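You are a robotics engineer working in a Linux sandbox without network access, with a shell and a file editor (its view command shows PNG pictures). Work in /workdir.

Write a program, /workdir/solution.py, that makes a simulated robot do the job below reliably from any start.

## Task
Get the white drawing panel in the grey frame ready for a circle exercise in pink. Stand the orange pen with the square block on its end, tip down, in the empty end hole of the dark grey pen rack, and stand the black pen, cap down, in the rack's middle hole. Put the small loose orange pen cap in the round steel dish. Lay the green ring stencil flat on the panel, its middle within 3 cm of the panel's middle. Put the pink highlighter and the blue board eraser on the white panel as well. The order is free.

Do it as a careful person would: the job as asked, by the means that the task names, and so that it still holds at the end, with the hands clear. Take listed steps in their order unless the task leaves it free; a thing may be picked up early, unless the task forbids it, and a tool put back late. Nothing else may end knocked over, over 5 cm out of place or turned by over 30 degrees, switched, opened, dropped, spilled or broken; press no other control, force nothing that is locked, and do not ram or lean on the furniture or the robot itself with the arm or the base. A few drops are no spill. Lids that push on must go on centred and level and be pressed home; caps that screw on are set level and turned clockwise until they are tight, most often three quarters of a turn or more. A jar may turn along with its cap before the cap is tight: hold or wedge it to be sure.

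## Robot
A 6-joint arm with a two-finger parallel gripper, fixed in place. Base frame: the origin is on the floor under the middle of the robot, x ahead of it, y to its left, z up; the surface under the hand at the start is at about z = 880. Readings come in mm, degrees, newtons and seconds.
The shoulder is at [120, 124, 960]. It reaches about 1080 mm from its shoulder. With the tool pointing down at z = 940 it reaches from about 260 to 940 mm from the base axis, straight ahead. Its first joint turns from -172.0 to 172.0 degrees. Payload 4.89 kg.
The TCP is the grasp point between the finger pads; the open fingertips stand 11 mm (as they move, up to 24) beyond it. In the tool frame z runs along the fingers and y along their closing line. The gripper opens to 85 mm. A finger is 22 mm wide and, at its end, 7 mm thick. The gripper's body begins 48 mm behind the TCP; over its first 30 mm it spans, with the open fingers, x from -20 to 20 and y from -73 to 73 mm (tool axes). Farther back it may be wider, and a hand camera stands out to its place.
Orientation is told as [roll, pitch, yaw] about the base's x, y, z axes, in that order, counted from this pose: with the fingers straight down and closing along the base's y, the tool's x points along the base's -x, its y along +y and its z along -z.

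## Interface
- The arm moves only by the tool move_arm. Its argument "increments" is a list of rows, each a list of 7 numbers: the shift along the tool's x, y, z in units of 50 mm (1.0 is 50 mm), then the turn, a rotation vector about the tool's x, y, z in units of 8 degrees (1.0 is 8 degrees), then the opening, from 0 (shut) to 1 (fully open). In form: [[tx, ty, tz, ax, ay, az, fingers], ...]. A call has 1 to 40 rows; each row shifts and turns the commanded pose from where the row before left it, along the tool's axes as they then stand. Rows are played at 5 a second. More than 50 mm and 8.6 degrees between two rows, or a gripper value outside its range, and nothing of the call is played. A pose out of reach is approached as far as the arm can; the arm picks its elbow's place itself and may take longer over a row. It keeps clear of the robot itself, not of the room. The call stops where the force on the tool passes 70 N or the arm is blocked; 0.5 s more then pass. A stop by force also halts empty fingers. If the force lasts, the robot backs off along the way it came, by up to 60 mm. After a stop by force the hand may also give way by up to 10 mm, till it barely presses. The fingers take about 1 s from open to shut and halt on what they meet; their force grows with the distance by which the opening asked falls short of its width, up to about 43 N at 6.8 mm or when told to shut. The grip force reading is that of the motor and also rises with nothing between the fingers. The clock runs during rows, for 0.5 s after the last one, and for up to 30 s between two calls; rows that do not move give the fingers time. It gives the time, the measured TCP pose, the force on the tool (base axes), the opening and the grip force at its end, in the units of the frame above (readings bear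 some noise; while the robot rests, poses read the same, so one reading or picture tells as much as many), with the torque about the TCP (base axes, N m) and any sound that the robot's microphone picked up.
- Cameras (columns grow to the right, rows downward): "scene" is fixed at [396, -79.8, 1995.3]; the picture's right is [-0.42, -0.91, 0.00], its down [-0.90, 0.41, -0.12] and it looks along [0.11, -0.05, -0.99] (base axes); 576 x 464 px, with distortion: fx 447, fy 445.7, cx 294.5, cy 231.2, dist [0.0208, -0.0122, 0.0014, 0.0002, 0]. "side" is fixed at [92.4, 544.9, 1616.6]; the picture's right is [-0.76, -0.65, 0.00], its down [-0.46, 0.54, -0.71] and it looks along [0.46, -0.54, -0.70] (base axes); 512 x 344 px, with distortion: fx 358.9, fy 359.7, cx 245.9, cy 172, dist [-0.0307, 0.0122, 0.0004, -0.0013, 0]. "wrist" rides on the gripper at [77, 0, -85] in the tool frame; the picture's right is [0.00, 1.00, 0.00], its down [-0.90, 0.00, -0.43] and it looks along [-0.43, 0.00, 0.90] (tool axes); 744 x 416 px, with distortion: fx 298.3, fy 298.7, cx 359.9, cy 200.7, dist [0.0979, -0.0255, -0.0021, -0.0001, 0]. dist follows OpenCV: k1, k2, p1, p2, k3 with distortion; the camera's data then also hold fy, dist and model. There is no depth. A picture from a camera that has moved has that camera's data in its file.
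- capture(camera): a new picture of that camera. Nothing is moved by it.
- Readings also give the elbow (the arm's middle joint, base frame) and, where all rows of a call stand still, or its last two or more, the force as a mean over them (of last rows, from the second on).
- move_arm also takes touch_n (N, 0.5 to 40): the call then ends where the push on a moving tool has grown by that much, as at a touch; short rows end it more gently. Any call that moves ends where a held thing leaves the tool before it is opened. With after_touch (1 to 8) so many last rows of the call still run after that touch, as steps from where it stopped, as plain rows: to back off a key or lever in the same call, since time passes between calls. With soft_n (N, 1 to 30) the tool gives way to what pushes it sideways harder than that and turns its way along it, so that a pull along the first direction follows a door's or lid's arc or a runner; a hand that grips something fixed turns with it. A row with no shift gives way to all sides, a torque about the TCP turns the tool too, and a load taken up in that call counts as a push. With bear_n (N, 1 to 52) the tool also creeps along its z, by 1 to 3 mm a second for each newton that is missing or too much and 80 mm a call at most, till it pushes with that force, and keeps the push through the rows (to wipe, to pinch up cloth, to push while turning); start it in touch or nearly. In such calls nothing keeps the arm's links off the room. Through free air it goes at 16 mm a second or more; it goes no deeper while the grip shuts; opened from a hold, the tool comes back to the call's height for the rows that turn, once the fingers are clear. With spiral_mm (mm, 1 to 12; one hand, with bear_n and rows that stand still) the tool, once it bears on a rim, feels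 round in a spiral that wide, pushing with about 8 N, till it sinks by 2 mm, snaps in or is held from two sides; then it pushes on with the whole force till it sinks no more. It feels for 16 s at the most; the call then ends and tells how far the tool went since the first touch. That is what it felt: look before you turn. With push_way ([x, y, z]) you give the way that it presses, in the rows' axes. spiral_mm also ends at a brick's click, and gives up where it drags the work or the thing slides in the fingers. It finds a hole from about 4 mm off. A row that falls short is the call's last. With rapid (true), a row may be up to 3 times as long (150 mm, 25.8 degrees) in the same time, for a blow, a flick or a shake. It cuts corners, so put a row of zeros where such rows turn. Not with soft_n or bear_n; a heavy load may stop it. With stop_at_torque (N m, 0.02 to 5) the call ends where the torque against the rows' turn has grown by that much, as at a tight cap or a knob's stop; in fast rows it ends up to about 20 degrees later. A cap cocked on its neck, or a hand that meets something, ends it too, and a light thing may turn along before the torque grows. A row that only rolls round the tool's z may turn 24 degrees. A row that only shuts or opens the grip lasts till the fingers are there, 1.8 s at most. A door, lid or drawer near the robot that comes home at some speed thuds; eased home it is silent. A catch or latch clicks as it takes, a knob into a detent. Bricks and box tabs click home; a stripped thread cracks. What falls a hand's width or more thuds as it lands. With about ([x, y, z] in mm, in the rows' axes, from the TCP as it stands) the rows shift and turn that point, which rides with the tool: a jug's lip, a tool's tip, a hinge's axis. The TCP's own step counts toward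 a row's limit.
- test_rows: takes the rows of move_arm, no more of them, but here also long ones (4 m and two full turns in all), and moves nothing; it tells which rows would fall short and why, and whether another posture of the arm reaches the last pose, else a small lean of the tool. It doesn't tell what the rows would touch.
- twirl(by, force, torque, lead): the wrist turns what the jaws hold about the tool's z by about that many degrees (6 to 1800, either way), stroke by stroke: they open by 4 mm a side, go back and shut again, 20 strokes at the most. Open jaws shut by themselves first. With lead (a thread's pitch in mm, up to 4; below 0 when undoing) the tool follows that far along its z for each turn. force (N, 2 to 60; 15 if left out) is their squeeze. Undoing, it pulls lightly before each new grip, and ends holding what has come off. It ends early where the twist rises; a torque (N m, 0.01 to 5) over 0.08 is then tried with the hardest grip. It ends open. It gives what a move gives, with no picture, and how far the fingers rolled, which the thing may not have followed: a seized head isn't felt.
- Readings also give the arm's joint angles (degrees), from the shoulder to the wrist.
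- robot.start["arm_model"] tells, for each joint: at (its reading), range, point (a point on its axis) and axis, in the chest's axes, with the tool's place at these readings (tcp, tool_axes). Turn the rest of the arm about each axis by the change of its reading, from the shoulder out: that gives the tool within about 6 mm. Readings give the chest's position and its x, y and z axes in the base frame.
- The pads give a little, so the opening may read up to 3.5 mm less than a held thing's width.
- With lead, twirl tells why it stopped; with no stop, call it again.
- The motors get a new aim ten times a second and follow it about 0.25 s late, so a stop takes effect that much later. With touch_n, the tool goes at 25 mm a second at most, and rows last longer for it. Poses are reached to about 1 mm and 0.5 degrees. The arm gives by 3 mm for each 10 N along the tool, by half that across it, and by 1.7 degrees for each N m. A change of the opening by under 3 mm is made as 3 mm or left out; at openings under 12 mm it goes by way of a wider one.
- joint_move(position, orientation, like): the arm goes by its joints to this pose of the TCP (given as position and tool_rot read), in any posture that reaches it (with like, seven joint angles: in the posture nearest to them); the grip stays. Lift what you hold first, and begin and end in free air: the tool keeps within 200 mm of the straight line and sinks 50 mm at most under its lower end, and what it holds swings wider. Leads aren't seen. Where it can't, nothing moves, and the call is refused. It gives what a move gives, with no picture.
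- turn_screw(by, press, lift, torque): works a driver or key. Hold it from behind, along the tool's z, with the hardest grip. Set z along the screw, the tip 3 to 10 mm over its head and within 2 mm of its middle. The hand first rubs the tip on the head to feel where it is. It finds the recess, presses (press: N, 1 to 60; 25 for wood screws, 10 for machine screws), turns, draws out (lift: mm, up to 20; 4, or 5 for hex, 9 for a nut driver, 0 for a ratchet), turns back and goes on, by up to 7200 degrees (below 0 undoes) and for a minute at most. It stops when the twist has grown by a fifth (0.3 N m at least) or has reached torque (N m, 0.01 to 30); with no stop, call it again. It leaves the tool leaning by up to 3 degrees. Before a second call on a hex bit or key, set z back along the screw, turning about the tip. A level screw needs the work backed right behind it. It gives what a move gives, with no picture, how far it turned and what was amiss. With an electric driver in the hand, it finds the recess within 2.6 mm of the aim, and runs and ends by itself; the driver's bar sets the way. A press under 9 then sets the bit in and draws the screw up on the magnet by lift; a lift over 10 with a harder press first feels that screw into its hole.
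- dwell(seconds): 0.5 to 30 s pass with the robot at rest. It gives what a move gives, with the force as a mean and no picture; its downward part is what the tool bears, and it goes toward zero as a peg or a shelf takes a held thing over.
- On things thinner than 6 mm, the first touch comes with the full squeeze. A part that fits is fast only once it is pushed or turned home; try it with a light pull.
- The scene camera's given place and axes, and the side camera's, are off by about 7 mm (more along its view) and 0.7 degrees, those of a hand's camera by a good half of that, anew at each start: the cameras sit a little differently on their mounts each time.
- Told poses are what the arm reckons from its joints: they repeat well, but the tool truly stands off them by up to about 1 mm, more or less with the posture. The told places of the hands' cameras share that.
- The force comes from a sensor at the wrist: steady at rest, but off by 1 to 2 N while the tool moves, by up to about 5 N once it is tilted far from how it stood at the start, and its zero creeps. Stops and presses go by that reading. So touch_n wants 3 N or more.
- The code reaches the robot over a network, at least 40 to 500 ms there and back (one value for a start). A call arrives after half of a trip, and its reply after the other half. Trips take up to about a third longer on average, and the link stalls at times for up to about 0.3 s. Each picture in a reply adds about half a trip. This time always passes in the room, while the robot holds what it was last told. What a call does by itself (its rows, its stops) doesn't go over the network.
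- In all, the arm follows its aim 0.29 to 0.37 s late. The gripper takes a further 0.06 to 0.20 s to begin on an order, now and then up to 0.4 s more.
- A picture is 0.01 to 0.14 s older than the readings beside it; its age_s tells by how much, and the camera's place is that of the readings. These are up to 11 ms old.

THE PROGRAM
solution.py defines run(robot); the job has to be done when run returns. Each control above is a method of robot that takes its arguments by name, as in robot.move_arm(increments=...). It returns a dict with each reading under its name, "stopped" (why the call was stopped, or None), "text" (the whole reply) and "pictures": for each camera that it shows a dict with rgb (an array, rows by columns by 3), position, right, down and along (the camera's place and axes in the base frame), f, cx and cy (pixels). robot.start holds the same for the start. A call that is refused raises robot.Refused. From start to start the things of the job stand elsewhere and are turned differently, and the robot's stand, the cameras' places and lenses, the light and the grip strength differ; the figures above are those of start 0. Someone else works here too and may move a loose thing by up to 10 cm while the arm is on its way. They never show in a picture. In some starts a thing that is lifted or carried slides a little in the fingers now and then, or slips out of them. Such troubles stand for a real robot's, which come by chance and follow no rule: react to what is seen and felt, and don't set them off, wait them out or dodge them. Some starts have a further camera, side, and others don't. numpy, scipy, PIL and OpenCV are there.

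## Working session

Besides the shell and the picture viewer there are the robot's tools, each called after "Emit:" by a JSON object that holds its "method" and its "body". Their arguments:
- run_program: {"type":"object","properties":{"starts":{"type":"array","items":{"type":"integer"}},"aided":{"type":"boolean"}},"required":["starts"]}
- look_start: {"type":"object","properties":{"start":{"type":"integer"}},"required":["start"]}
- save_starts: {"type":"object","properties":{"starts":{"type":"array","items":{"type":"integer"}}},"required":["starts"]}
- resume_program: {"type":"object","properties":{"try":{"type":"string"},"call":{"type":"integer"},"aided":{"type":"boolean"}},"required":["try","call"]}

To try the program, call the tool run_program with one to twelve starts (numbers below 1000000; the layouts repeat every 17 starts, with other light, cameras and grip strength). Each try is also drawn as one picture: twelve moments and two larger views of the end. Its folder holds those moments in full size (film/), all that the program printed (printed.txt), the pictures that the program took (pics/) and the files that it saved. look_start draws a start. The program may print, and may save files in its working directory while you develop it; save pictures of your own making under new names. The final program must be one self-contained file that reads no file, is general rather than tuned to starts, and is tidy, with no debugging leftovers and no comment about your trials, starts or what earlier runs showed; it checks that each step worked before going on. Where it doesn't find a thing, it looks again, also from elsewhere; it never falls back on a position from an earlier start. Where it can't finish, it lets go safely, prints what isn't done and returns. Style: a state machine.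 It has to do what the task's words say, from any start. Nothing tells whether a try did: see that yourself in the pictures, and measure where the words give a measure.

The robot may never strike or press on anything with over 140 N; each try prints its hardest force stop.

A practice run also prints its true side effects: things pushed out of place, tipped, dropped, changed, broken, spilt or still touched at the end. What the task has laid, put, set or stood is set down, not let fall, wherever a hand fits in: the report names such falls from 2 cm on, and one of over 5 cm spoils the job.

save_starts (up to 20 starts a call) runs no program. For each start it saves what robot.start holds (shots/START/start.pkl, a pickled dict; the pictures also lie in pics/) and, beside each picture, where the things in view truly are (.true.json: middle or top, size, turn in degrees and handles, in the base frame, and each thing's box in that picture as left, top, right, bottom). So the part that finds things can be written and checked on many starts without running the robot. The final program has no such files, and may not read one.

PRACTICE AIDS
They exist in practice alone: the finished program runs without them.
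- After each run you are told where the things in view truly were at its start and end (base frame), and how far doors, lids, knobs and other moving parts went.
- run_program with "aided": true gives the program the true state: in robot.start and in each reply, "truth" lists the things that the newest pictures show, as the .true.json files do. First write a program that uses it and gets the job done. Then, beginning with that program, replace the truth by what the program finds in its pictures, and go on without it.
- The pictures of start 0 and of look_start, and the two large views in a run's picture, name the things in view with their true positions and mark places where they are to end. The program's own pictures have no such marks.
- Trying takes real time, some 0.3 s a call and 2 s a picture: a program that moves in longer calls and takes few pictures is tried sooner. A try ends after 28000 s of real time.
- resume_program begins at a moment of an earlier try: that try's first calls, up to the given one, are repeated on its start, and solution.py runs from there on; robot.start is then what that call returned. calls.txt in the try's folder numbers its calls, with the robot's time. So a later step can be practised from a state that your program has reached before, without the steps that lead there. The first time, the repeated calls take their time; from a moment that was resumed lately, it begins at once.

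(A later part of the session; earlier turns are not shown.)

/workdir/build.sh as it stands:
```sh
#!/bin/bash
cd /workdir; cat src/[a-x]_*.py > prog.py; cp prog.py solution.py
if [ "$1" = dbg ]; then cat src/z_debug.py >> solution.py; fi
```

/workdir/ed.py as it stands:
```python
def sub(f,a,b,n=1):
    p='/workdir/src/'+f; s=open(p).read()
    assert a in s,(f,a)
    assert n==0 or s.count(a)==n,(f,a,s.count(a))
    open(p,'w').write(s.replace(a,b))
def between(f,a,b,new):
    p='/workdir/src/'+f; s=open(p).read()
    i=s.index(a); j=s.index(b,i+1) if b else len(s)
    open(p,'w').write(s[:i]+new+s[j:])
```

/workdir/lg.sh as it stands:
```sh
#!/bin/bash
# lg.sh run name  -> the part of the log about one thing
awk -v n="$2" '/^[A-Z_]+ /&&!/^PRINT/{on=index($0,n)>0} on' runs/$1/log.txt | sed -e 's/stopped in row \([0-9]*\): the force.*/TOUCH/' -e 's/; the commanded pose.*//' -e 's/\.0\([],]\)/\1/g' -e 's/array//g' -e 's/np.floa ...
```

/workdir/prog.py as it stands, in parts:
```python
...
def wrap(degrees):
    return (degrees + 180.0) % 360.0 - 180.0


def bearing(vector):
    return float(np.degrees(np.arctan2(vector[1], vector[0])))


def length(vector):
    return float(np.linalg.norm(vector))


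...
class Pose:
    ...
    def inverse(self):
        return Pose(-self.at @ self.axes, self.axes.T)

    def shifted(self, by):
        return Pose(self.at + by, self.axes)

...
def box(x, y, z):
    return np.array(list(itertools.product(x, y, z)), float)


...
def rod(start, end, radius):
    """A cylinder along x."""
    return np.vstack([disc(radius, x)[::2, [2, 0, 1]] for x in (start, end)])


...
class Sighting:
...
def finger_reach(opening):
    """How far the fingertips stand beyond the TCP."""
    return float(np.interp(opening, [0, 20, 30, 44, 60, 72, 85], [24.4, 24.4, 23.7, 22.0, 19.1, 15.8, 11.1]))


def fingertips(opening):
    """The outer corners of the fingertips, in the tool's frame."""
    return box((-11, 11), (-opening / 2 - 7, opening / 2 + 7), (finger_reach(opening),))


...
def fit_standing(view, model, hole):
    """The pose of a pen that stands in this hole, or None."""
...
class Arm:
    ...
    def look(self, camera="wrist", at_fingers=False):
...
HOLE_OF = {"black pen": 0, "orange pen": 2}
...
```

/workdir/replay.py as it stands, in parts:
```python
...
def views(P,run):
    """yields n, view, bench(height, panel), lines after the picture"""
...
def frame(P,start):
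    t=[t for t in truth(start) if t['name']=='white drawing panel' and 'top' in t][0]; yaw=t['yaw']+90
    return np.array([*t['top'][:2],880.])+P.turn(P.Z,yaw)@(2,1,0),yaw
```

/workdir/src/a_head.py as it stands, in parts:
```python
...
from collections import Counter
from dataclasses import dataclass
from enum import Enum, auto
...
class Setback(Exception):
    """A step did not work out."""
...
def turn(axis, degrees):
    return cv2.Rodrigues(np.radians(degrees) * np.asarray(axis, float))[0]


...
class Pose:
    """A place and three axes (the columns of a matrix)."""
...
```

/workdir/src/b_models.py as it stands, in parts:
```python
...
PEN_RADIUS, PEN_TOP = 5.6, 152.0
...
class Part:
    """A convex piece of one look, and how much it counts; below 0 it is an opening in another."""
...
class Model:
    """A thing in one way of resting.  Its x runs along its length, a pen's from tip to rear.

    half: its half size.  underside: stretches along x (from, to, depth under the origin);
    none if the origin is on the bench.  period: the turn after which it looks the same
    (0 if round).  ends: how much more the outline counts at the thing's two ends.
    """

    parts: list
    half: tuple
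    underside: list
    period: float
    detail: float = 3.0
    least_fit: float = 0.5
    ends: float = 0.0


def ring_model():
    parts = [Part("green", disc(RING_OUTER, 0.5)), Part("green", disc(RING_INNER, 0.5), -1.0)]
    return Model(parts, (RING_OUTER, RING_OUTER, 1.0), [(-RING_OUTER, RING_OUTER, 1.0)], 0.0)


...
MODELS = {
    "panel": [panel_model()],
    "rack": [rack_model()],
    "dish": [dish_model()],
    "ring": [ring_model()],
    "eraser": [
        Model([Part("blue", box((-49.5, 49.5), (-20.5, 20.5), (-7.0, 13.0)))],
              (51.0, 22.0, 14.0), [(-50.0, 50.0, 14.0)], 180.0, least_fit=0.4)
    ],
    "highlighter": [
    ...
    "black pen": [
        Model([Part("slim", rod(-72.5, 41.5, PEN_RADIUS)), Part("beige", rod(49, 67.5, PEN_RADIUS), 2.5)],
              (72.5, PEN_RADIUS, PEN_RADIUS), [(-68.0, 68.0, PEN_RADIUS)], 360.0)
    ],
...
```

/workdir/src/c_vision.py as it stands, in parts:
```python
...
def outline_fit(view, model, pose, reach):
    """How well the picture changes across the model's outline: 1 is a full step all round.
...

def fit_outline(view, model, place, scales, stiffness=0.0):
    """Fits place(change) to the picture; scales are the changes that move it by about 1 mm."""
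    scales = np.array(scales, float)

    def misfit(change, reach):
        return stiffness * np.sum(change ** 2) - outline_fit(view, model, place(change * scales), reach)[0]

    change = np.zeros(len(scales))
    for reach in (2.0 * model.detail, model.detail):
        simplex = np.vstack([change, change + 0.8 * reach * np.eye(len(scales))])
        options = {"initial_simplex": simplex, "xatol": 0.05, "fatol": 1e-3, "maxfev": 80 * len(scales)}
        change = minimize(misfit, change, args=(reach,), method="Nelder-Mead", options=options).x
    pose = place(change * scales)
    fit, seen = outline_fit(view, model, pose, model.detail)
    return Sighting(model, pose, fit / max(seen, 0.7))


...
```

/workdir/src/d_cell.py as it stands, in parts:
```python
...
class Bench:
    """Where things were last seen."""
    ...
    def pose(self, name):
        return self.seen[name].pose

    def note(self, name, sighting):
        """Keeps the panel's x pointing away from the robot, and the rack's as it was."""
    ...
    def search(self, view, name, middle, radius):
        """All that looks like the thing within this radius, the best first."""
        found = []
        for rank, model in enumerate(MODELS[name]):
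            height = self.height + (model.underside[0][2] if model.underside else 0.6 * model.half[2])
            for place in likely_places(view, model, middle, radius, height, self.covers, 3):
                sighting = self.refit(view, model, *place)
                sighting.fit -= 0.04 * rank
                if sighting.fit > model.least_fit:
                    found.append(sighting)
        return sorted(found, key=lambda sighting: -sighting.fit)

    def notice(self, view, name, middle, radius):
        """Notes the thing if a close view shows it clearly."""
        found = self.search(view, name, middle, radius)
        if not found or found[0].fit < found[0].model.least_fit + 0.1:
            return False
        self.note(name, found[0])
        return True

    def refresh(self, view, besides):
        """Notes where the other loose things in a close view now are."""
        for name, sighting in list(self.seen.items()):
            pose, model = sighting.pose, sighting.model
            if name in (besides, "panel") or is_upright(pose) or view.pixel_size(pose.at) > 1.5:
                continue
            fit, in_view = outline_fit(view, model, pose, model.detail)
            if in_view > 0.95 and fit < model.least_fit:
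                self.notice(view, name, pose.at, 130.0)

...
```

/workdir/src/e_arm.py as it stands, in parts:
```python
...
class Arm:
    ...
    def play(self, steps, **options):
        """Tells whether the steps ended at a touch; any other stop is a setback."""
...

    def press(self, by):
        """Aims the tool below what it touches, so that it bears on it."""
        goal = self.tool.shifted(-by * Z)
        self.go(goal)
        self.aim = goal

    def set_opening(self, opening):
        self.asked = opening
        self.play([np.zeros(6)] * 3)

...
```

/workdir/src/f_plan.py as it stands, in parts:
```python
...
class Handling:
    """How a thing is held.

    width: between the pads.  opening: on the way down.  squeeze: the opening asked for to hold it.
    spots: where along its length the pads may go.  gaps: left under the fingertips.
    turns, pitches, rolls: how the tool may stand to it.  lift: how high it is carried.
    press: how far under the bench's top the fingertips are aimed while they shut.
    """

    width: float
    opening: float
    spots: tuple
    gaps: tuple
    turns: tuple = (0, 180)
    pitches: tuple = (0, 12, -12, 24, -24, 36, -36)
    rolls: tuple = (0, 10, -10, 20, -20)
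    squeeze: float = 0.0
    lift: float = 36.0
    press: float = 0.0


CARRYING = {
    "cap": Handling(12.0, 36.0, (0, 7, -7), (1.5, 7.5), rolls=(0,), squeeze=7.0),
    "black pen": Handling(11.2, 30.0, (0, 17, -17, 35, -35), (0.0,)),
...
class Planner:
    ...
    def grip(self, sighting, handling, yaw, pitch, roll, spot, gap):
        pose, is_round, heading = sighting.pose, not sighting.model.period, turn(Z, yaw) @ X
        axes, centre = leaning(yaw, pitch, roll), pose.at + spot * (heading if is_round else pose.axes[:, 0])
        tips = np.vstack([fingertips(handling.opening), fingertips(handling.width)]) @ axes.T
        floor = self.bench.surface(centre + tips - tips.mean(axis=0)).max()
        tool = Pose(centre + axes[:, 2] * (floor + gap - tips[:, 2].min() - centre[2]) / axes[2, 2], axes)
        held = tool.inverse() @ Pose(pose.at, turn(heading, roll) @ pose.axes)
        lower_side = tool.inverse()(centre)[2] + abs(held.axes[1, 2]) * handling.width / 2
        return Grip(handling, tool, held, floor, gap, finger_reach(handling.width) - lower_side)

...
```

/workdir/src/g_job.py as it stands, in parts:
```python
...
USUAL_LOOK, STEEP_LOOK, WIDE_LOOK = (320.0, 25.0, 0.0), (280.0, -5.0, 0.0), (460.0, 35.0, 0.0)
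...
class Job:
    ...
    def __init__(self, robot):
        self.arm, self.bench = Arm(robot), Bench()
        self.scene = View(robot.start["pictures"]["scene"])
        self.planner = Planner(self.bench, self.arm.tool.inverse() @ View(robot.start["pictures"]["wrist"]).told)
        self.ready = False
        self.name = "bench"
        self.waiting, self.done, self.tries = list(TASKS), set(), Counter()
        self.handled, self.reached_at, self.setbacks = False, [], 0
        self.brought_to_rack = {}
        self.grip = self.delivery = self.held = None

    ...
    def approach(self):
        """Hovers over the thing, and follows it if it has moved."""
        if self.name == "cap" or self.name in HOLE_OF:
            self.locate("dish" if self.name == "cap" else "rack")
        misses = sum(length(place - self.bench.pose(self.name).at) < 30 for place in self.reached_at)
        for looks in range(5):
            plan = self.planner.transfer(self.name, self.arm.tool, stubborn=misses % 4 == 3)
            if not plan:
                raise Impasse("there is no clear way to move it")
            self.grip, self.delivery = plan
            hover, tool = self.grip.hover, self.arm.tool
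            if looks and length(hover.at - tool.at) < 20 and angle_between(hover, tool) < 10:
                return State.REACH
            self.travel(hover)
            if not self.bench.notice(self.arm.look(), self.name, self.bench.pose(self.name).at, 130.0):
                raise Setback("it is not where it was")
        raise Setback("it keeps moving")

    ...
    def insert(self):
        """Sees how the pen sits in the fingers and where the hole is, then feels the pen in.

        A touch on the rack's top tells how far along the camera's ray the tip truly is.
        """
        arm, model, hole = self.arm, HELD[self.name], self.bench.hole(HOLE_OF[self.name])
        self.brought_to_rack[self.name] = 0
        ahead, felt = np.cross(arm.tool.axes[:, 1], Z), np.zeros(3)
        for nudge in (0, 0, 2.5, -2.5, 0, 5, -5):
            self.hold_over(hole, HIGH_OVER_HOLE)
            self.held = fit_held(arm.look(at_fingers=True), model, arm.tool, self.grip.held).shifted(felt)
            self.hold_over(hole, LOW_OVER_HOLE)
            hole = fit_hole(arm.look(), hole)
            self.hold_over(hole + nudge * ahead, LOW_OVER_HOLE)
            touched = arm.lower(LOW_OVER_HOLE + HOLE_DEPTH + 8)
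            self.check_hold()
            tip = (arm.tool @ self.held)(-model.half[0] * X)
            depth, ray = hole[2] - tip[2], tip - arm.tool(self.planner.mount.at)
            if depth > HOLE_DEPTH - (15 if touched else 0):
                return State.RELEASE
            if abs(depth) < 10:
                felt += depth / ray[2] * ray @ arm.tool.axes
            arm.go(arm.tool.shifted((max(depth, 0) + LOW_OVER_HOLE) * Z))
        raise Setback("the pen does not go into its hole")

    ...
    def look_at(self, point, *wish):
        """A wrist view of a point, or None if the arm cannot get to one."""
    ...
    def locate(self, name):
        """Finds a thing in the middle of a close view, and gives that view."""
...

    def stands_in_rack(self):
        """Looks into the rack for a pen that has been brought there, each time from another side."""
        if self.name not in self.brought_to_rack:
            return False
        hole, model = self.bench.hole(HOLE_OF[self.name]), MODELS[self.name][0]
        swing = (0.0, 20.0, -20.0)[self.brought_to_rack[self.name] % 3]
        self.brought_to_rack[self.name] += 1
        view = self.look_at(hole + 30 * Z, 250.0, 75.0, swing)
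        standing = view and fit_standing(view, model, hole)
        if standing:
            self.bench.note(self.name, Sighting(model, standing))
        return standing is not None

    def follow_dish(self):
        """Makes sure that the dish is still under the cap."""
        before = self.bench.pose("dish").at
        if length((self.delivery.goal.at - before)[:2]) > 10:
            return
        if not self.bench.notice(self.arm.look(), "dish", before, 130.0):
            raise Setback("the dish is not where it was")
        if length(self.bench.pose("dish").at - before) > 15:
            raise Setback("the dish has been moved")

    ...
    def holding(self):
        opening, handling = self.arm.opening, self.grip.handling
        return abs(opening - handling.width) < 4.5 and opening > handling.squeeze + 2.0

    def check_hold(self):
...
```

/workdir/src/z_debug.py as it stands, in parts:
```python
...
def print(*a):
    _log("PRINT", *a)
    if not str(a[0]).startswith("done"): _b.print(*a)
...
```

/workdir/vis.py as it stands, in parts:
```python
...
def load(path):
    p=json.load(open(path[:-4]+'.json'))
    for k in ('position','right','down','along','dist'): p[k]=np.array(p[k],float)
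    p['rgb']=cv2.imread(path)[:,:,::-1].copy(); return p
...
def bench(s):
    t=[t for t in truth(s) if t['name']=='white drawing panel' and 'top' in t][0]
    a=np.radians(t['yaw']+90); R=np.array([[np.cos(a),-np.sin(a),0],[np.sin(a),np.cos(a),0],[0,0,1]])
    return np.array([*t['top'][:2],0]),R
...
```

```bash
cd /workdir && python - <<'E'
from ed import *
import re
# press
between('e_arm.py','    def press(self','    def set_opening','''    def press(self, by):
        """Aims the tool below what it touches, so that it bears on it."""
        goal = self.aim.shifted(-by * Z)
        self.play([(*self.aim.inverse()(goal.at) / 50.0, 0, 0, 0), np.zeros(6), np.zeros(6)])
        self.aim = goal

''')
# width from the model
sub('b_models.py','''    ends: float = 0.0

''','''    ends: float = 0.0

    @property
    def width(self):
        return 2 * self.half[1]

''')
sub('b_models.py','''              (51.0, 22.0, 14.0), [(-50.0, 50.0, 14.0)], 180.0, least_fit=0.4)
''','''              (51.0, 22.0, 14.0), [(-50.0, 50.0, 14.0)], 180.0, least_fit=0.4),
        Model([Part("blue", box((-49.5, 49.5), (-10.0, 10.0), (-20.5, 20.5)))],
              (51.0, 14.0, 22.0), [(-50.0, 50.0, 22.0)], 180.0),
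''')
sub('b_models.py','''        Model([Part("slim", rod(-72.5, 41.5, PEN_RADIUS)), Part("beige", rod(49, 67.5, PEN_RADIUS), 2.5)],
''','''        Model([Part("dark", rod(-72.5, 41.5, PEN_RADIUS)), Part("beige", rod(49, 67.5, PEN_RADIUS), 2.5)],
''')
sub('f_plan.py','''    width: between the pads.  opening: on the way down.  squeeze''','''    opening: on the way down.  squeeze''')
sub('f_plan.py','''    width: float
    opening: float''','''    opening: float''')
p='src/f_plan.py'; s=open(p).read(); s=re.sub(r'Handling\([\d.]+, ','Handling(',s); open(p,'w').write(s)
sub('f_plan.py','''        tips = np.vstack([fingertips(handling.opening), fingertips(handling.width)]) @ axes.T
''','''        width = min(sighting.model.width, handling.opening)
        tips = np.vstack([fingertips(handling.opening), fingertips(width)]) @ axes.T
''')
sub('f_plan.py','''abs(held.axes[1, 2]) * handling.width / 2''','''abs(held.axes[1, 2]) * width / 2''')
sub('f_plan.py','''finger_reach(handling.width) - lower_side''','''finger_reach(width) - lower_side''')
sub('f_plan.py','handling.width','model.width',0)
sub('g_job.py','''        opening, handling = self.arm.opening, self.grip.handling
        return abs(opening - handling.width) < 4.5 and opening > handling.squeeze + 2.0
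''','''        opening, width = self.arm.opening, self.bench.seen[self.name].model.width
        return abs(opening - width) < 4.5 and opening > self.grip.handling.squeeze + 2.0
''')
E
grep -n "width" src/*.py; grep -n "Handling(" src/*.py; ./build.sh
cat > t_stand.py <<'E'
import sys,re,numpy as np,prog as P,replay as R
for run in sys.argv[1:]:
    st=int(run.split('start')[1]); c,yaw=R.frame(P,st); L=open(f'runs/{run}/log.txt').read()
    holes={}
    for m in re.finditer(r'INSERT (.*)\n(?:.*\n)*?   hole \[(.*?)\]',L): holes[m[1]]=(np.array(m[2].split(),float),len(re.findall('PIC ',L[:m.end()])))
    for n,cam,make,h,after in R.views(P,run):
        if cam!='wrist': continue
        v=make()
        for name,(hole,n0) in holes.items():
            loc=v.camera.inverse()(hole+30*P.Z)
            if loc[2]<150 or loc[2]>400 or abs(loc[0]/loc[2])>0.4 or not -0.45<loc[1]/loc[2]<0.15 or n in(n0,n0-1): continue
            fits=[]; old=P.fit_outline
            def spy(*a,**k): r=old(*a,**k); fits.append(r.fit); return r
            P.fit_outline=spy; P.fit_standing(v,P.MODELS[name][0],hole); P.fit_outline=old
            ray=hole-v.camera.at
            print(run[4:],n,name,'IN' if n>n0 else 'out',f'slant {np.degrees(np.arctan2(P.length(ray[:2]),-ray[2])):.0f} az {P.wrap(P.bearing(ray)-yaw):.0f} fit {fits[0]:.2f}')
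E
export OMP_NUM_THREADS=1 OPENBLAS_NUM_THREADS=1; (python t_stand.py 025_start13 025_start3 025_start11 > o1.txt & python t_stand.py 025_start14 025_start7 019_start9 > o2.txt; wait); cat o1.txt o2.txt | sort -k3,5 -k7,7n
```

```text
src/b_models.py:42:    def width(self):
src/d_cell.py:6:# the bench's front edge).  Fixtures: x, y, yaw, half length, half width, bottom, top.
src/f_plan.py:125:        width = min(sighting.model.width, handling.opening)
src/f_plan.py:126:        tips = np.vstack([fingertips(handling.opening), fingertips(width)]) @ axes.T
src/f_plan.py:130:        lower_side = tool.inverse()(centre)[2] + abs(held.axes[1, 2]) * width / 2
src/f_plan.py:131:        return Grip(handling, tool, held, floor, gap, finger_reach(width) - lower_side)
src/f_plan.py:178:        carrying = self.room(model.width, 12.0, 4.0, [name], held(hull(model)))
src/f_plan.py:179:        releasing = self.room(model.width + 12, 3.0, 0.5, [name])
src/f_plan.py:186:            tips = (goal @ held.inverse())(fingertips(model.width))
src/f_plan.py:201:        carrying = self.room(model.width, 12.0, 4.0, [name], held(hull(model)))
src/g_job.py:351:        opening, width = self.arm.opening, self.bench.seen[self.name].model.width
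src/g_job.py:352:        return abs(opening - width) < 4.5 and opening > self.grip.handling.squeeze + 2.0
src/z_debug.py:7:np.set_printoptions(precision=1, suppress=True, linewidth=200)
src/f_plan.py:28:    "cap": Handling(36.0, (0, 7, -7), (1.5, 7.5), rolls=(0,), squeeze=7.0),
src/f_plan.py:29:    "black pen": Handling(30.0, (0, 17, -17, 35, -35), (0.0,)),
src/f_plan.py:30:    "orange pen": Handling(42.0, (56,), (2.0, 7.5)),
src/f_plan.py:31:    "eraser": Handling(66.0, (0, 22, -22), (5.0, 12.0)),
src/f_plan.py:32:    "highlighter": Handling(36.0, (0, 20, -20, 38, -38), (1.5, 5.0)),
src/f_plan.py:34:    "ring": Handling(80.0, (0, 7, -7), (0.0,), pitches=(0,), rolls=(0,), squeeze=68.0, lift=19.0, press=6.0),
src/f_plan.py:37:    "black pen": Handling(30.0, (17,), (0.0,), turns=(0,), pitches=(45,), rolls=(0,)),
src/f_plan.py:38:    "orange pen": Handling(42.0, (56,), (2.0, 7.5), turns=(0,), pitches=(45,), rolls=(0,)),
src/f_plan.py:40:DRAGGING = Handling(0.0, (0,), (0.0,), pitches=(0, 8, -8, 16, -16, 24, -24), rolls=(0,))
start13 45 black pen IN slant 29 az -66 fit 0.20
start14 34 black pen IN slant 35 az -46 fit 0.72
start11 24 black pen IN slant 36 az 4 fit 0.18
start11 26 black pen IN slant 36 az 4 fit 0.16
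start11 22 black pen IN slant 37 az 4 fit 0.24
start7 42 black pen IN slant 38 az -58 fit 0.76
start7 39 black pen IN slant 44 az -54 fit 0.86
start7 40 black pen IN slant 48 az -53 fit 0.85
start13 21 black pen IN slant 51 az -31 fit 0.86
start13 24 black pen IN slant 51 az -31 fit 0.86
start14 21 black pen IN slant 51 az -24 fit 0.87
start14 24 black pen IN slant 51 az -24 fit 0.89
start3 24 black pen IN slant 51 az -30 fit 0.87
start3 27 black pen IN slant 51 az -30 fit 0.87
start11 33 black pen IN slant 52 az -21 fit 0.88
start9 31 black pen IN slant 52 az -29 fit 0.86
start11 30 black pen IN slant 53 az -22 fit 0.88
start7 31 black pen IN slant 53 az -33 fit 0.88
start7 34 black pen IN slant 53 az -33 fit 0.88
start7 37 black pen IN slant 53 az -33 fit 0.88
start9 27 black pen IN slant 53 az -28 fit 0.85
start13 19 black pen IN slant 59 az -56 fit 0.77
start14 19 black pen IN slant 59 az -49 fit 0.77
start7 56 black pen IN slant 60 az -63 fit 0.93
start14 44 black pen IN slant 62 az 89 fit 0.23
start13 43 black pen IN slant 63 az 78 fit 0.69
start14 28 black pen IN slant 64 az -53 fit 0.80
start9 35 black pen IN slant 65 az -57 fit 0.83
start13 46 black pen IN slant 66 az 87 fit 0.16
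start14 47 black pen IN slant 66 az 94 fit 0.35
start9 47 black pen IN slant 66 az -57 fit 0.83
start9 46 black pen IN slant 71 az -54 fit 0.94
start9 25 black pen IN slant 72 az -53 fit 0.95
start11 39 black pen IN slant 84 az 17 fit 1.03
start11 60 black pen IN slant 84 az 12 fit 1.03
start3 31 black pen IN slant 84 az 10 fit 1.03
start3 46 black pen IN slant 84 az 4 fit 1.03
start11 28 black pen IN slant 85 az 28 fit 1.04
start11 59 black pen IN slant 85 az 23 fit 1.04
start13 42 black pen IN slant 85 az 74 fit 0.81
start14 43 black pen IN slant 85 az 82 fit 0.41
start3 22 black pen IN slant 85 az 20 fit 1.03
start3 45 black pen IN slant 85 az 15 fit 1.05
start13 8 black pen out slant 50 az -32 fit 0.02
start14 8 black pen out slant 50 az -24 fit 0.05
start11 8 black pen out slant 51 az -22 fit 0.06
start13 15 black pen out slant 51 az -31 fit 0.05
start14 15 black pen out slant 51 az -24 fit 0.03
start3 15 black pen out slant 51 az -30 fit 0.00
start3 18 black pen out slant 51 az -30 fit 0.00
start9 8 black pen out slant 51 az -25 fit 0.07
start11 15 black pen out slant 52 az -21 fit 0.04
start11 18 black pen out slant 52 az -22 fit 0.04
start3 8 black pen out slant 52 az -30 fit 0.00
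start7 8 black pen out slant 52 az -34 fit 0.01
start9 15 black pen out slant 52 az -28 fit 0.07
start9 18 black pen out slant 52 az -28 fit 0.07
start9 21 black pen out slant 52 az -28 fit 0.07
start7 18 black pen out slant 53 az -33 fit 0.01
start7 22 black pen out slant 53 az -33 fit 0.01
start7 25 black pen out slant 53 az -33 fit 0.01
start13 45 orange pen IN slant 15 az -24 fit 0.57
start14 46 orange pen IN slant 16 az -16 fit 0.52
start14 34 orange pen IN slant 26 az -0 fit 0.71
start11 38 orange pen IN slant 35 az 4 fit 0.37
start13 44 orange pen IN slant 51 az -23 fit 0.80
start14 45 orange pen IN slant 51 az -16 fit 0.67
start14 28 orange pen IN slant 59 az -41 fit 0.67
start9 35 orange pen IN slant 60 az -46 fit 0.67
start9 47 orange pen IN slant 60 az -46 fit 0.66
start9 46 orange pen IN slant 66 az -38 fit 0.66
start14 44 orange pen IN slant 70 az 89 fit 0.25
start13 43 orange pen IN slant 71 az 81 fit 0.09
start13 46 orange pen IN slant 71 az 87 fit 0.17
start14 47 orange pen IN slant 72 az 93 fit -0.00
start3 31 orange pen IN slant 84 az 29 fit 0.80
start11 39 orange pen IN slant 85 az 36 fit 0.62
start11 60 orange pen IN slant 85 az 31 fit 0.63
start3 45 orange pen IN slant 85 az 32 fit 0.77
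start3 46 orange pen IN slant 85 az 24 fit 0.81
start11 59 orange pen IN slant 86 az 39 fit 0.55
start13 42 orange pen IN slant 86 az 78 fit 0.12
start14 43 orange pen IN slant 86 az 84 fit 0.59
start14 6 orange pen out slant 35 az -33 fit 0.00
start11 6 orange pen out slant 36 az -28 fit 0.00
start9 6 orange pen out slant 38 az -35 fit 0.00
start13 6 orange pen out slant 39 az -40 fit 0.00
start3 6 orange pen out slant 39 az -33 fit 0.00
start7 6 orange pen out slant 39 az -40 fit 0.00
start13 8 orange pen out slant 46 az -9 fit 0.00
start13 15 orange pen out slant 47 az -9 fit 0.00
start13 21 orange pen out slant 47 az -8 fit 0.00
start13 24 orange pen out slant 47 az -8 fit 0.00
start14 8 orange pen out slant 47 az 0 fit 0.00
start3 15 orange pen out slant 47 az -7 fit 0.00
start3 18 orange pen out slant 47 az -7 fit 0.00
start3 24 orange pen out slant 47 az -7 fit 0.00
start3 27 orange pen out slant 47 az -7 fit 0.00
start14 21 orange pen out slant 48 az -0 fit 0.00
start3 8 orange pen out slant 48 az -7 fit 0.00
start7 18 orange pen out slant 48 az -10 fit 0.00
start7 22 orange pen out slant 48 az -10 fit 0.00
start7 25 orange pen out slant 48 az -10 fit 0.00
start7 31 orange pen out slant 48 az -10 fit 0.00
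start7 34 orange pen out slant 48 az -10 fit 0.00
start7 37 orange pen out slant 48 az -10 fit 0.00
start7 8 orange pen out slant 48 az -11 fit 0.00
start11 8 orange pen out slant 49 az 2 fit 0.00
start14 15 orange pen out slant 49 az -1 fit 0.00
start14 24 orange pen out slant 49 az -1 fit 0.00
start9 15 orange pen out slant 49 az -6 fit 0.00
start9 18 orange pen out slant 49 az -6 fit 0.00
start9 21 orange pen out slant 49 az -6 fit 0.00
start9 27 orange pen out slant 49 az -6 fit 0.00
start9 31 orange pen out slant 49 az -6 fit 0.00
start11 15 orange pen out slant 50 az 2 fit 0.00
start11 18 orange pen out slant 50 az 2 fit 0.00
start11 30 orange pen out slant 50 az 2 fit 0.00
start11 33 orange pen out slant 50 az 2 fit 0.00
start13 5 orange pen out slant 59 az -4 fit 0.00
start9 25 orange pen out slant 66 az -38 fit 0.00
start11 5 orange pen out slant 69 az 13 fit 0.00
start3 5 orange pen out slant 71 az 4 fit 0.00
start11 28 orange pen out slant 86 az 43 fit -0.00
start3 22 orange pen out slant 86 az 36 fit 0.05
```

```bash
cd /workdir && python - <<'E'
from ed import *
sub('a_head.py','from dataclasses import dataclass','from dataclasses import dataclass, replace')
sub('c_vision.py','''def fit_outline(view''','''def weakest_part(view, model, pose):
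    """The fit of the part that shows least; what is out of view counts as half there."""
    fits = [outline_fit(view, replace(model, parts=[part]), pose, model.detail)
            for part in model.parts if part.weight > 0]
    return min(fit + 0.5 * (1 - seen) for fit, seen in fits)


def fit_outline(view''')
sub('d_cell.py','''                sighting.fit -= 0.04 * rank
''','''                sighting.fit = min(sighting.fit, 1.5 * weakest_part(view, model, sighting.pose)) - 0.04 * rank
''')
between('d_cell.py','    def notice(self','    def refresh','''    def notice(self, view, name, middle, radius):
        """Notes the thing if a close view shows it clearly, or fairly well where it was last."""
        for best in self.search(view, name, middle, radius)[:1]:
            unmoved = name in self.seen and length(best.pose.at - self.pose(name).at) < 15
            if unmoved or best.fit > best.model.least_fit + 0.1:
                self.note(name, best)
                return True
        return False

''')
between('g_job.py','    def stands_in_rack','    def follow_dish','''    def stands_in_rack(self):
        """Looks into the rack for a pen that has been brought there."""
        if self.name not in self.brought_to_rack:
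            return False
        hole, model = self.bench.hole(HOLE_OF[self.name]), MODELS[self.name][0]
        for wish in (USUAL_LOOK, (280.0, 50.0, -20.0), (280.0, 50.0, 20.0)):
            view = self.look_at(hole + 30 * Z, *wish)
            standing = view and fit_standing(view, model, hole)
            if standing:
                self.bench.note(self.name, Sighting(model, standing))
                return True
        return False

''')
sub('g_job.py','self.brought_to_rack = {}','self.brought_to_rack = set()')
sub('g_job.py','self.brought_to_rack[self.name] = 0','self.brought_to_rack.add(self.name)')
sub('g_job.py','''        """Hovers over the thing, and follows it if it has moved."""''','''        """Hovers over the thing.  If it is not seen from there, it is looked for once more."""''')
sub('g_job.py','''        for looks in range(5):
''','''        doubted = False
        for looks in range(5):
''')
sub('g_job.py','''            if not self.bench.notice(self.arm.look(), self.name, self.bench.pose(self.name).at, 130.0):
                raise Setback("it is not where it was")
''','''            if not self.bench.notice(self.arm.look(), self.name, self.bench.pose(self.name).at, 130.0) and not doubted:
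                doubted = True
                self.locate(self.name)
''')
E
./build.sh; cat > t_black.py <<'E'
import sys,glob,re,pickle,numpy as np,cv2,prog as P,replay as R
M=P.MODELS['black pen'][0]; M.least_fit=0.3
band=M.parts[1]
V=[M.parts,[P.Part('dark',P.rod(-72.5,-27,5.6)),P.Part('dark',P.rod(-25,41.5,5.6)),band],[P.Part('dark',P.rod(-72.5,-27,5.6),0.3),P.Part('dark',P.rod(-72.5,41.5,5.6),0.85),band]]
def parts(v,pose):
    return [P.outline_fit(v,P.Model([p],M.half,[],360.),pose,3.0) for p in M.parts]
for arg in sys.argv[1:]:
    run,ns,xy=arg.split(':'); ns=eval(ns); xy=eval(xy) if xy else None
    st=int(run.split('start')[1]); c,yaw=R.frame(P,st)
    for n,cam,make,h,after in R.views(P,run):
        if n not in ns: continue
        out=[]; v=make()
        for M.parts in V:
            b=P.Bench(); b.height=h; b.seen['panel']=P.Sighting(P.MODELS['panel'][0],P.Pose(c,P.turn(P.Z,yaw)))
            ray=v.camera.axes@(0,-0.15,1); mid=v.camera.at+ray*(h-v.camera.at[2])/ray[2]
            f=b.search(v,'black pen',np.array([*xy,h]) if xy and cam=='wrist' else mid,224 if cam=='wrist' else 850)
            good=[s for s in f if xy and P.length(s.pose.at[:2]-xy)<25]; bad=[s for s in f if not any(s is g for g in good)]
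            d=lambda s:f"{s.fit:.2f}("+",".join(f"{a/max(b,.3):.2f}" for a,b in parts(v,s.pose))+")"
            out.append((d(good[0])+f' {P.length(good[0].pose.at[:2]-xy):.0f}' if good else '--')+(' B'+d(bad[0]) if bad else ''))
        print(run[4:],n,cam[0],' | '.join(out),flush=True)
E
export OMP_NUM_THREADS=1 OPENBLAS_NUM_THREADS=1
(python t_black.py "025_start135:[20,21,22]:(669,-94)" "023_start3:[17,19,20,21,23,24]:(601,-267)" "025_start135:[17,19]:(379,-22)"> o1.txt &  python t_black.py "023_start135:[21,22,23,24,25,27,28]:(667,-122)" "025_start14:[48,49,52,53]:" > o2.txt; wait); cat o1.txt o2.txt | sed 's/0\././g'
```

```text
start135 20 w .86(.98,.64) 5 | .79(.83,.91,.63) 5 | .84(.83,.99,.63) 5
start135 21 w .66(.62,.71) 3 B.42(1.12,.00) | .63(.52,.64,.71) 2 B.43(1.06,1.07,.00) | .64(.52,.62,.71) 2 B.57(1.05,1.10,.00)
start135 22 w .60(.47,.86) 6 B.31(.59,.22) | .41(.62,.27,.85) 6 B.32(.35,.58,.25) | .64(.74,.50,.84) 5
start3 17 w -- B.45(1.07,.00) | -- B.50(1.07,1.01,.00) | -- B.45(1.07,1.07,.00)
start3 19 s .97(1.05,.84) 0 | .93(1.02,.95,.84) 1 | .97(1.02,1.05,.84) 0
start3 20 w .48(.36,.71) 9 B.65(.95,.00) | -- B.65(.94,.89,.00) | .51(.60,.35,.72) 9 B.66(.94,.96,.00)
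start3 21 w .53(.44,.71) 9 B.40(.98,.00) | -- B.42(1.01,.91,.00) | .56(.71,.43,.72) 9 B.40(1.01,.98,.00)
start3 23 w -- | -- | --
start3 24 w -- | -- | .30(.24,.20,.80) 18
start135 17 w 1.04(1.14,.85) 3 B.60(1.01,.00) | .99(1.11,1.00,.87) 3 | 1.04(1.11,1.13,.87) 3 B.60(.91,1.01,.00)
start135 19 w 1.00(1.02,.96) 1 B.32(.45,.00) | .95(.86,1.01,.97) 1 | .99(.89,1.01,.98) 0 B.34(.56,.45,.00)
start135 21 w .60(.50,.77) 6 B.61(.54,.69) | .57(.59,.38,.78) 6 B.44(.29,.63,.69) | .61(.59,.50,.78) 6 B.43(.29,.54,.69)
start135 22 w -- | -- | --
start135 23 s .54(.54,.55) 16 | .54(.49,.56,.55) 16 | .54(.50,.53,.56) 16
start135 24 w -- | -- | --
start135 25 w -- | -- | --
start135 27 w -- | -- | --
start135 28 w .62(.55,.77) 7 B.65(.58,.71) | .60(.65,.40,.78) 7 B.55(.36,.67,.71) | .63(.65,.54,.78) 7 B.54(.36,.58,.71)
start14 48 s -- B.54(.72,.36) | -- B.55(.65,.67,.37) | -- B.55(.64,.71,.36)
start14 49 w -- | -- | --
start14 52 w -- B.59(.84,.00) | -- B.58(.75,.79,.00) | -- B.52(.75,.83,.00)
start14 53 w -- | -- | --
```

```bash
cd /workdir && python - <<'E'
from ed import *
sub('c_vision.py','''what is out of view counts as half there."""''','''what is out of view is given some credit."""''')
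sub('c_vision.py','fit + 0.5 * (1 - seen)','fit + 0.3 * (1 - seen)')
sub('b_models.py','''        Model([Part("dark", rod(-72.5, 41.5, PEN_RADIUS)), Part("beige", rod(49, 67.5, PEN_RADIUS), 2.5)],
''','''        Model([Part("dark", rod(-72.5, -27, PEN_RADIUS), 0.3), Part("dark", rod(-72.5, 41.5, PEN_RADIUS), 0.85),
               Part("beige", rod(49, 67.5, PEN_RADIUS), 2.5)],
''')
E
./build.sh; cat > t_replay.py <<'E'
import sys,glob,re,numpy as np,prog as P,replay as R
for run in sys.argv[1:]:
    st=int(run.split('start')[1]); c,yaw=R.frame(P,st)
    for n,cam,make,h,after in R.views(P,run):
        if cam!='wrist' or not after: continue
        m=re.search(r'search (.*) r=(\d+) \S+ \[\(([\d.]+), (\[.*?\]), (-?\d+)\)(?:.*true-est \[(.*)\])?',after[0])
        if not m or m[1] in('panel',): continue
        name,r,fit,at=m[1],float(m[2]),float(m[3]),np.array(eval(m[4]))
        b=P.Bench(); b.height=h; b.seen['panel']=P.Sighting(P.MODELS['panel'][0],P.Pose(c,P.turn(P.Z,yaw)))
        if name=='cap' and at[2]>896: continue
        f=b.search(make(),name,at*(1,1,0)+(11,7,h),min(r,150))
        true=at+np.array(m[6].split(),float) if m[6] else at
        if not f: print(run[4:],n,name,r,fit,'NONE'); continue
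        print(run[4:],n,name,r,fit,f'{f[0].fit:.2f}','m',[k is f[0].model for k in P.MODELS[name]].index(True),f'err {P.length((true-at)[:2]):.1f} {P.length((true-f[0].pose.at)[:2]):.1f}',flush=True)
E
export OMP_NUM_THREADS=1 OPENBLAS_NUM_THREADS=1; (timeout 560 python t_replay.py 025_start11 025_start7 025_start3 025_start13 019_start15 019_start2 > o1.txt & timeout 560 python t_replay.py 025_start14 025_start135 019_start9 019_start0 019_start4 019_start16 > o2.txt; wait); cat o1.txt o2.txt > o3.txt; wc -l o3.txt; python - <<'E'
import re,collections,numpy as np
D=collections.defaultdict(list)
for l in open('/workdir/o3.txt'):
    m=re.match(r'(\S+) (\d+) (.*) (\d+)\.0 ([\d.]+) (.*)',l)
    if 'NONE' in l: print(l.strip()); continue
    f,_,k,_,e0,e1=m[6].split(); f,e0,e1=float(f),float(e0),float(e1)
    D[m[3],m[4]].append((float(m[5]),f,e0,e1))
    if f<float(m[5])-0.08 or e1>e0+3 or k!='0' and m[3]=='eraser': print(l.strip())
for k,v in sorted(D.items()): v=np.array(v); print(k,len(v),'min',v.min(0)[:2],'median',np.median(v,0))
E
```

```text
460 o3.txtTraceback (most recent call last):
  File "<stdin>", line 6, in <module>
ValueError: not enough values to unpack (expected 6, got 5)
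```

```bash
cd /workdir && python - <<'E'
import re,collections,numpy as np
D=collections.defaultdict(list)
for l in open('/workdir/o3.txt'):
    if 'NONE' in l: print(l.strip()); continue
    m=re.match(r'(\S+) (\d+) ([a-z ]*) (\d+)\.0 ([\d.]+) (.*)',l)
    f,_,k,_,e0,e1=m[6].split(); f,e0,e1=float(f),float(e0),float(e1)
    D[m[3],m[4]].append((float(m[5]),f,e0,e1))
    if f<float(m[5])-0.08 or e1>e0+3 or k!='0' and m[3]=='eraser': print(l.strip())
for k,v in sorted(D.items()): v=np.array(v); print(k,len(v),'min',v.min(0)[:2],'median',np.median(v,0))
E
```

```text
start15 56 eraser 224.0 0.75 0.94 m 1 err 6.1 0.5
start15 57 eraser 130.0 0.42 0.89 m 1 err 10.9 0.8
start15 58 eraser 224.0 0.85 0.94 m 1 err 6.4 0.4
start15 59 eraser 130.0 0.42 0.90 m 1 err 11.1 1.2
start15 60 eraser 224.0 0.85 0.94 m 1 err 6.3 0.2
start15 61 eraser 130.0 0.42 0.90 m 1 err 13.7 1.1
start15 62 eraser 224.0 0.85 0.94 m 1 err 6.5 1.0
start15 63 eraser 130.0 0.42 0.89 m 1 err 14.0 1.1
start15 64 eraser 224.0 0.85 0.94 m 1 err 6.7 0.8
start15 65 eraser 130.0 0.42 0.90 m 1 err 13.8 0.6
start15 66 eraser 224.0 0.85 0.94 m 1 err 6.5 0.9
start15 67 eraser 130.0 0.42 0.90 m 1 err 10.9 0.8
start15 68 eraser 224.0 0.85 0.94 m 1 err 6.6 1.0
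start15 69 eraser 130.0 0.42 0.89 m 1 err 10.8 0.5
start15 73 eraser 224.0 0.85 0.93 m 1 err 6.5 0.7
start15 74 eraser 130.0 0.42 0.89 m 1 err 11.0 0.9
start15 75 eraser 224.0 0.85 0.94 m 1 err 6.7 0.9
start15 76 eraser 130.0 0.42 0.90 m 1 err 13.7 0.6
start15 77 eraser 224.0 0.85 0.94 m 1 err 6.4 0.2
start15 78 eraser 130.0 0.43 0.89 m 1 err 13.3 0.9
start15 79 eraser 224.0 0.85 0.94 m 1 err 6.5 0.9
start15 80 eraser 130.0 0.43 0.89 m 1 err 13.9 0.9
start15 81 eraser 224.0 0.85 0.94 m 1 err 6.4 0.4
start15 82 eraser 130.0 0.42 0.90 m 1 err 11.6 1.4
start15 83 eraser 224.0 0.85 0.94 m 1 err 6.7 0.6
start15 84 eraser 130.0 0.42 0.90 m 1 err 13.9 0.6
start15 85 eraser 224.0 0.85 0.94 m 1 err 6.2 0.7
start15 86 eraser 130.0 0.43 0.90 m 1 err 13.3 0.7
start15 87 eraser 224.0 0.85 0.94 m 1 err 6.3 0.6
start15 88 eraser 130.0 0.43 0.90 m 1 err 13.6 1.0
start15 89 eraser 224.0 0.85 0.94 m 1 err 6.2 0.5
('black pen', '130') 31 min [0.5  0.61] median [0.85 0.97 3.1  2.9 ]
('black pen', '224') 34 min [0.64 0.81] median [0.74 1.01 5.55 2.8 ]
('cap', '130') 14 min [0.91 0.91] median [0.96 0.96 1.1  1.3 ]
('cap', '224') 13 min [0.88 0.88] median [0.95 0.95 1.1  1.  ]
('cap', '266') 1 min [0.95 0.95] median [0.95 0.95 0.6  0.3 ]
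('cap', '322') 1 min [0.95 0.95] median [0.95 0.95 0.8  0.8 ]
('dish', '130') 12 min [0.87 0.87] median [0.895 0.9   1.1   1.25 ]
('dish', '224') 14 min [0.83 0.83] median [0.98  0.975 2.55  2.15 ]
('eraser', '130') 32 min [0.42 0.89] median [0.9 0.9 2.2 0.9]
('eraser', '224') 61 min [0.75 0.76] median [0.96 0.96 1.6  0.9 ]
('highlighter', '130') 18 min [0.87 0.87] median [0.94 0.94 3.25 3.35]
('highlighter', '224') 44 min [0.6 0.6] median [0.91 0.91 4.1  4.  ]
('orange pen', '130') 27 min [0.81 0.82] median [0.87 0.87 1.5  1.2 ]
('orange pen', '224') 26 min [0.69 0.69] median [0.76 0.76 2.25 2.2 ]
('rack', '224') 70 min [0.67 0.82] median [0.995 1.06  1.25  1.4  ]
('ring', '130') 19 min [0.97 0.97] median [1.  1.  1.2 1.4]
('ring', '224') 43 min [0.95 0.95] median [0.99 0.99 1.   1.  ]
```

```bash
cd /workdir && ./lg.sh 025_start11 "black pen" | grep -A45 INSERT | cut -c1-175 | head -48; grep -c "^   hole" runs/025_*/log.txt runs/019_*/log.txt
```

```text
INSERT black pen
mv t=197.3 n=4 [518.1, -202.7, 1099.8] [-0.2, -45.1, 2.1] F[-3.3, -0.4, -0.5] o=10.9/0 g=34.0  
PIC 20 wrist t=197.3
held: tip moved (world) [10.6 -2.  -2.8] turn [ 0.  -5.4  0.3] fit [ 79. 100.] true-est [-1.   2.   4.7] 2.5s
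mv t=201.8 n=4 [518.2, -201.1, 1075.7] [0.5, -39.4, 1.7] F[-2.7, 0, -0.3] o=10.9/0 g=34.0  
PIC 21 wrist t=201.8
hole [ 538.9 -202.2  948.2] (([1.1, 0.4, 0. ]), (1.23))
mv t=204.0 n=4 [520.6, -201, 1075.6] [0.5, -39.4, 1.7] F[-2.5, -0.2, -0.3] o=10.9/0 g=34.0  
mv t=206.5 n=28 touch [520.5, -201.1, 1055.2] [0.5, -39.5, 1.7] F[-2.1, -0.3, -0.7] o=10.9/0 g=33.9 TOUCH
mv t=208.2 n=4 [520.6, -201, 1076.5] [0.5, -39.5, 1.7] F[-2.7, -0.2, -0.4] o=10.9/0 g=33.8  
mv t=209.8 n=4 [519.6, -201.4, 1104.7] [0.5, -39.4, 1.7] F[-3, -0.4, -0.4] o=10.9/0 g=33.8  
PIC 22 wrist t=209.8
held: tip moved (world) [10.1 -1.9 -4.6] turn [ 0.  -5.3  0.3] fit [ 77.5 100. ] true-est [-0.8  1.4  4.7] 2.1s
mv t=214.0 n=5 [526.9, -200.8, 1069.2] [0.5, -39.4, 1.7] F[-2.4, 0.5, -0.3] o=10.9/0 g=34.0  
PIC 23 wrist t=214.0
hole [ 539.1 -202.2  948.2] (([ 0.2, -0.1,  0. ]), (1.22))
mv t=216.2 n=4 [527.8, -201.4, 1070.3] [0.5, -39.4, 1.7] F[-3.1, 0.5, -0.4] o=10.9/0 g=33.9  
mv t=218.2 n=28 touch [528.1, -201.2, 1058.5] [0.5, -39.5, 1.7] F[-2.3, -0.7, 0.1] o=10.9/0 g=33.6 TOUCH
mv t=219.8 n=4 [527.9, -201.3, 1072.6] [0.5, -39.5, 1.7] F[-2.8, 0.2, -0.7] o=10.9/0 g=33.3  
mv t=221.5 n=4 [527, -200.9, 1097.7] [0.5, -39.4, 1.7] F[-2.9, -0.2, -1] o=10.9/0 g=34.0  
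PIC 24 wrist t=221.5
held: tip moved (world) [ 8.5 -1.8 -6.3] turn [ 0.  -4.5  0.3] fit [ 78.3 100. ] true-est [-0.6  1.8  4.4] 2.9s
mv t=226.2 n=4 [526.8, -201.8, 1074.3] [0.5, -39.4, 1.7] F[-2.8, -0.9, -0.4] o=10.9/0 g=34.0  
PIC 25 wrist t=226.2
hole [ 539.5 -202.3  948.2] (([ 0.4, -0.1,  0. ]), (1.24))
mv t=228.4 n=4 [529.3, -201.8, 1074.5] [0.5, -39.5, 1.7] F[-2.5, -0.5, -0.9] o=10.9/0 g=33.7  
mv t=230.6 n=28 touch [529.2, -201.4, 1058.5] [0.5, -39.5, 1.7] F[-2.6, 0, -0.1] o=10.9/0 g=33.7 TOUCH
mv t=232.3 n=4 [529.2, -201.2, 1074.6] [0.5, -39.5, 1.7] F[-2.8, 0, -0.4] o=10.9/0 g=33.8  
mv t=233.9 n=4 [526.6, -201.2, 1101.9] [0.5, -39.5, 1.7] F[-2.9, 0, -1.1] o=10.9/0 g=33.6  
PIC 26 wrist t=233.9
held: tip moved (world) [ 9.9 -1.7 -6. ] turn [ 0.  -5.2  0.3] fit [ 76.2 100. ] true-est [-0.8  2.   4.8] 1.9s
mv t=237.8 n=4 [526.9, -201.5, 1072.5] [0.5, -39.4, 1.7] F[-2.9, -0.6, 0] o=10.9/0 g=33.8  
PIC 27 wrist t=237.8
hole [ 539.  -202.2  948.2] (([-0.5,  0.1,  0. ]), (1.24))
mv t=239.9 n=4 [524.6, -201.5, 1072] [0.5, -39.4, 1.7] F[-3.1, -0.1, -0.2] o=10.9/0 g=34.2  
mv t=245.7 n=28 touch [525.2, -201.1, 996.5] [0.5, -39.6, 1.8] F[-2.4, -1.2, 1.4] o=10.9/0 g=33.6 TOUCH
RELEASE black pen
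mv t=247.6 n=3 [525.1, -201.1, 996.5] [0.5, -39.6, 1.8] F[-2.9, -0.7, -0.1] o=23.8/24 g=0.0  
mv t=249.4 n=5 [484.2, -202.6, 1046.2] [0.5, -39.6, 1.8] F[-2.7, -0.5, -1.3] o=23.8/24 g=0.0  
mv t=251.6 n=3 [484.2, -202.6, 1046.2] [0.5, -39.6, 1.8] F[-2.8, -0.6, -1.3] o=85.0/85 g=0.0  
FIND black pen
mv t=254.9 n=12 [402.4, -270.8, 1022.8] [0.2, -74.9, 26.5] F[-3.5, 1.2, -1.9] o=85.0/85 g=0.0  
PIC 28 wrist t=254.9
standing [10.5  6.8 99.2]
CHOOSE black pen
FIND black pen
runs/025_start11/log.txt:6
runs/025_start13/log.txt:2
runs/025_start135/log.txt:1
runs/025_start14/log.txt:2
runs/025_start3/log.txt:2
runs/025_start7/log.txt:2
runs/019_start0/log.txt:2
runs/019_start12/log.txt:2
runs/019_start13/log.txt:2
runs/019_start15/log.txt:2
runs/019_start16/log.txt:2
runs/019_start2/log.txt:2
runs/019_start4/log.txt:2
runs/019_start9/log.txt:2
```

```bash
cd /workdir && export OMP_NUM_THREADS=1 OPENBLAS_NUM_THREADS=1; ./build.sh; (python mock.py solution 5 5 0.15 > o1.txt 2>&1 & python mock.py solution 6 5 0.05 > o2.txt 2>&1; wait); tail -n 12 o1.txt o2.txt | cut -c1-200; python - <<'E'
import pickle
for s in range(17):
    print(s, round(pickle.load(open(f'shots/{s}/start.pkl','rb'))['position'][0]), end='; ')
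E
```

```text
==> o1.txt <==
  File "/workdir/solution.py", line 959, in follow
    if self.play((steps + [np.zeros(6)] * 2)[:40], **options):
       ~~~~~~~~~^^^^^^^^^^^^^^^^^^^^^^^^^^^^^^^^^^^^^^^^^^^^^
  File "/workdir/solution.py", line 942, in play
    self.reading = self.robot.move_arm(increments=rows, **options)
                   ~~~~~~~~~~~~~~~~~~~^^^^^^^^^^^^^^^^^^^^^^^^^^^^
  File "/workdir/mock.py", line 36, in move_arm
    w=P.CARRYING[n].width; q=s.tool.inverse()@s.b.pose(n)
      ^^^^^^^^^^^^^^^^^^^
AttributeError: 'Handling' object has no attribute 'width'

4 12 calls 0 setbacks 0 unplaced ['cap', 'black pen', 'orange pen', 'eraser', 'highlighter', 'ring'] said 0  o=85 z=1158 0s

==> o2.txt <==
  File "/workdir/solution.py", line 959, in follow
    if self.play((steps + [np.zeros(6)] * 2)[:40], **options):
       ~~~~~~~~~^^^^^^^^^^^^^^^^^^^^^^^^^^^^^^^^^^^^^^^^^^^^^
  File "/workdir/solution.py", line 942, in play
    self.reading = self.robot.move_arm(increments=rows, **options)
                   ~~~~~~~~~~~~~~~~~~~^^^^^^^^^^^^^^^^^^^^^^^^^^^^
  File "/workdir/mock.py", line 36, in move_arm
    w=P.CARRYING[n].width; q=s.tool.inverse()@s.b.pose(n)
      ^^^^^^^^^^^^^^^^^^^
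AttributeError: 'Handling' object has no attribute 'width'

4 4 calls 0 setbacks 0 unplaced ['cap', 'black pen', 'orange pen', 'eraser', 'highlighter', 'ring'] said 0  o=85 z=1172 0s
0 530; 1 388; 2 392; 3 525; 4 559; 5 497; 6 -46; 7 284; 8 447; 9 383; 10 335; 11 430; 12 509; 13 2; 14 13; 15 461; 16 538; 
```

```bash
cd /workdir && export OMP_NUM_THREADS=1 OPENBLAS_NUM_THREADS=1; grep -n "\.width" mock.py t_mc.py; sed -i 's/P.CARRYING\[n\].width/s.b.seen[n].model.width/' mock.py; (timeout 550 python mock.py solution 5 5 0.15 > o1.txt 2>&1 & timeout 550 python mock.py solution 6 6 0.05 > o2.txt 2>&1; wait); tail -n 12 o1.txt o2.txt | cut -c1-200
```

```text
mock.py:36:                    w=P.CARRYING[n].width; q=s.tool.inverse()@s.b.pose(n)
==> o1.txt <==
0 11 calls 499 setbacks 38 unplaced ['black pen', 'orange pen'] said 2  o=85 z=1190 112s
1 2 calls 721 setbacks 52 unplaced ['black pen', 'orange pen'] said 2  o=85 z=1190 205s

==> o2.txt <==
0 7 calls 244 setbacks 12 unplaced ['black pen'] said 1  o=85 z=1190 40s
1 1 calls 206 setbacks 4 unplaced [] said 0  o=85 z=1190 27s
2 8 calls 303 setbacks 10 unplaced [] said 0  o=85 z=1190 55s
3 1 calls 227 setbacks 6 unplaced [] said 0  o=85 z=1190 39s
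4 4 calls 334 setbacks 15 unplaced ['black pen'] said 1  o=85 z=1190 86s
5 7 calls 232 setbacks 6 unplaced [] said 0  o=85 z=1190 45s
```

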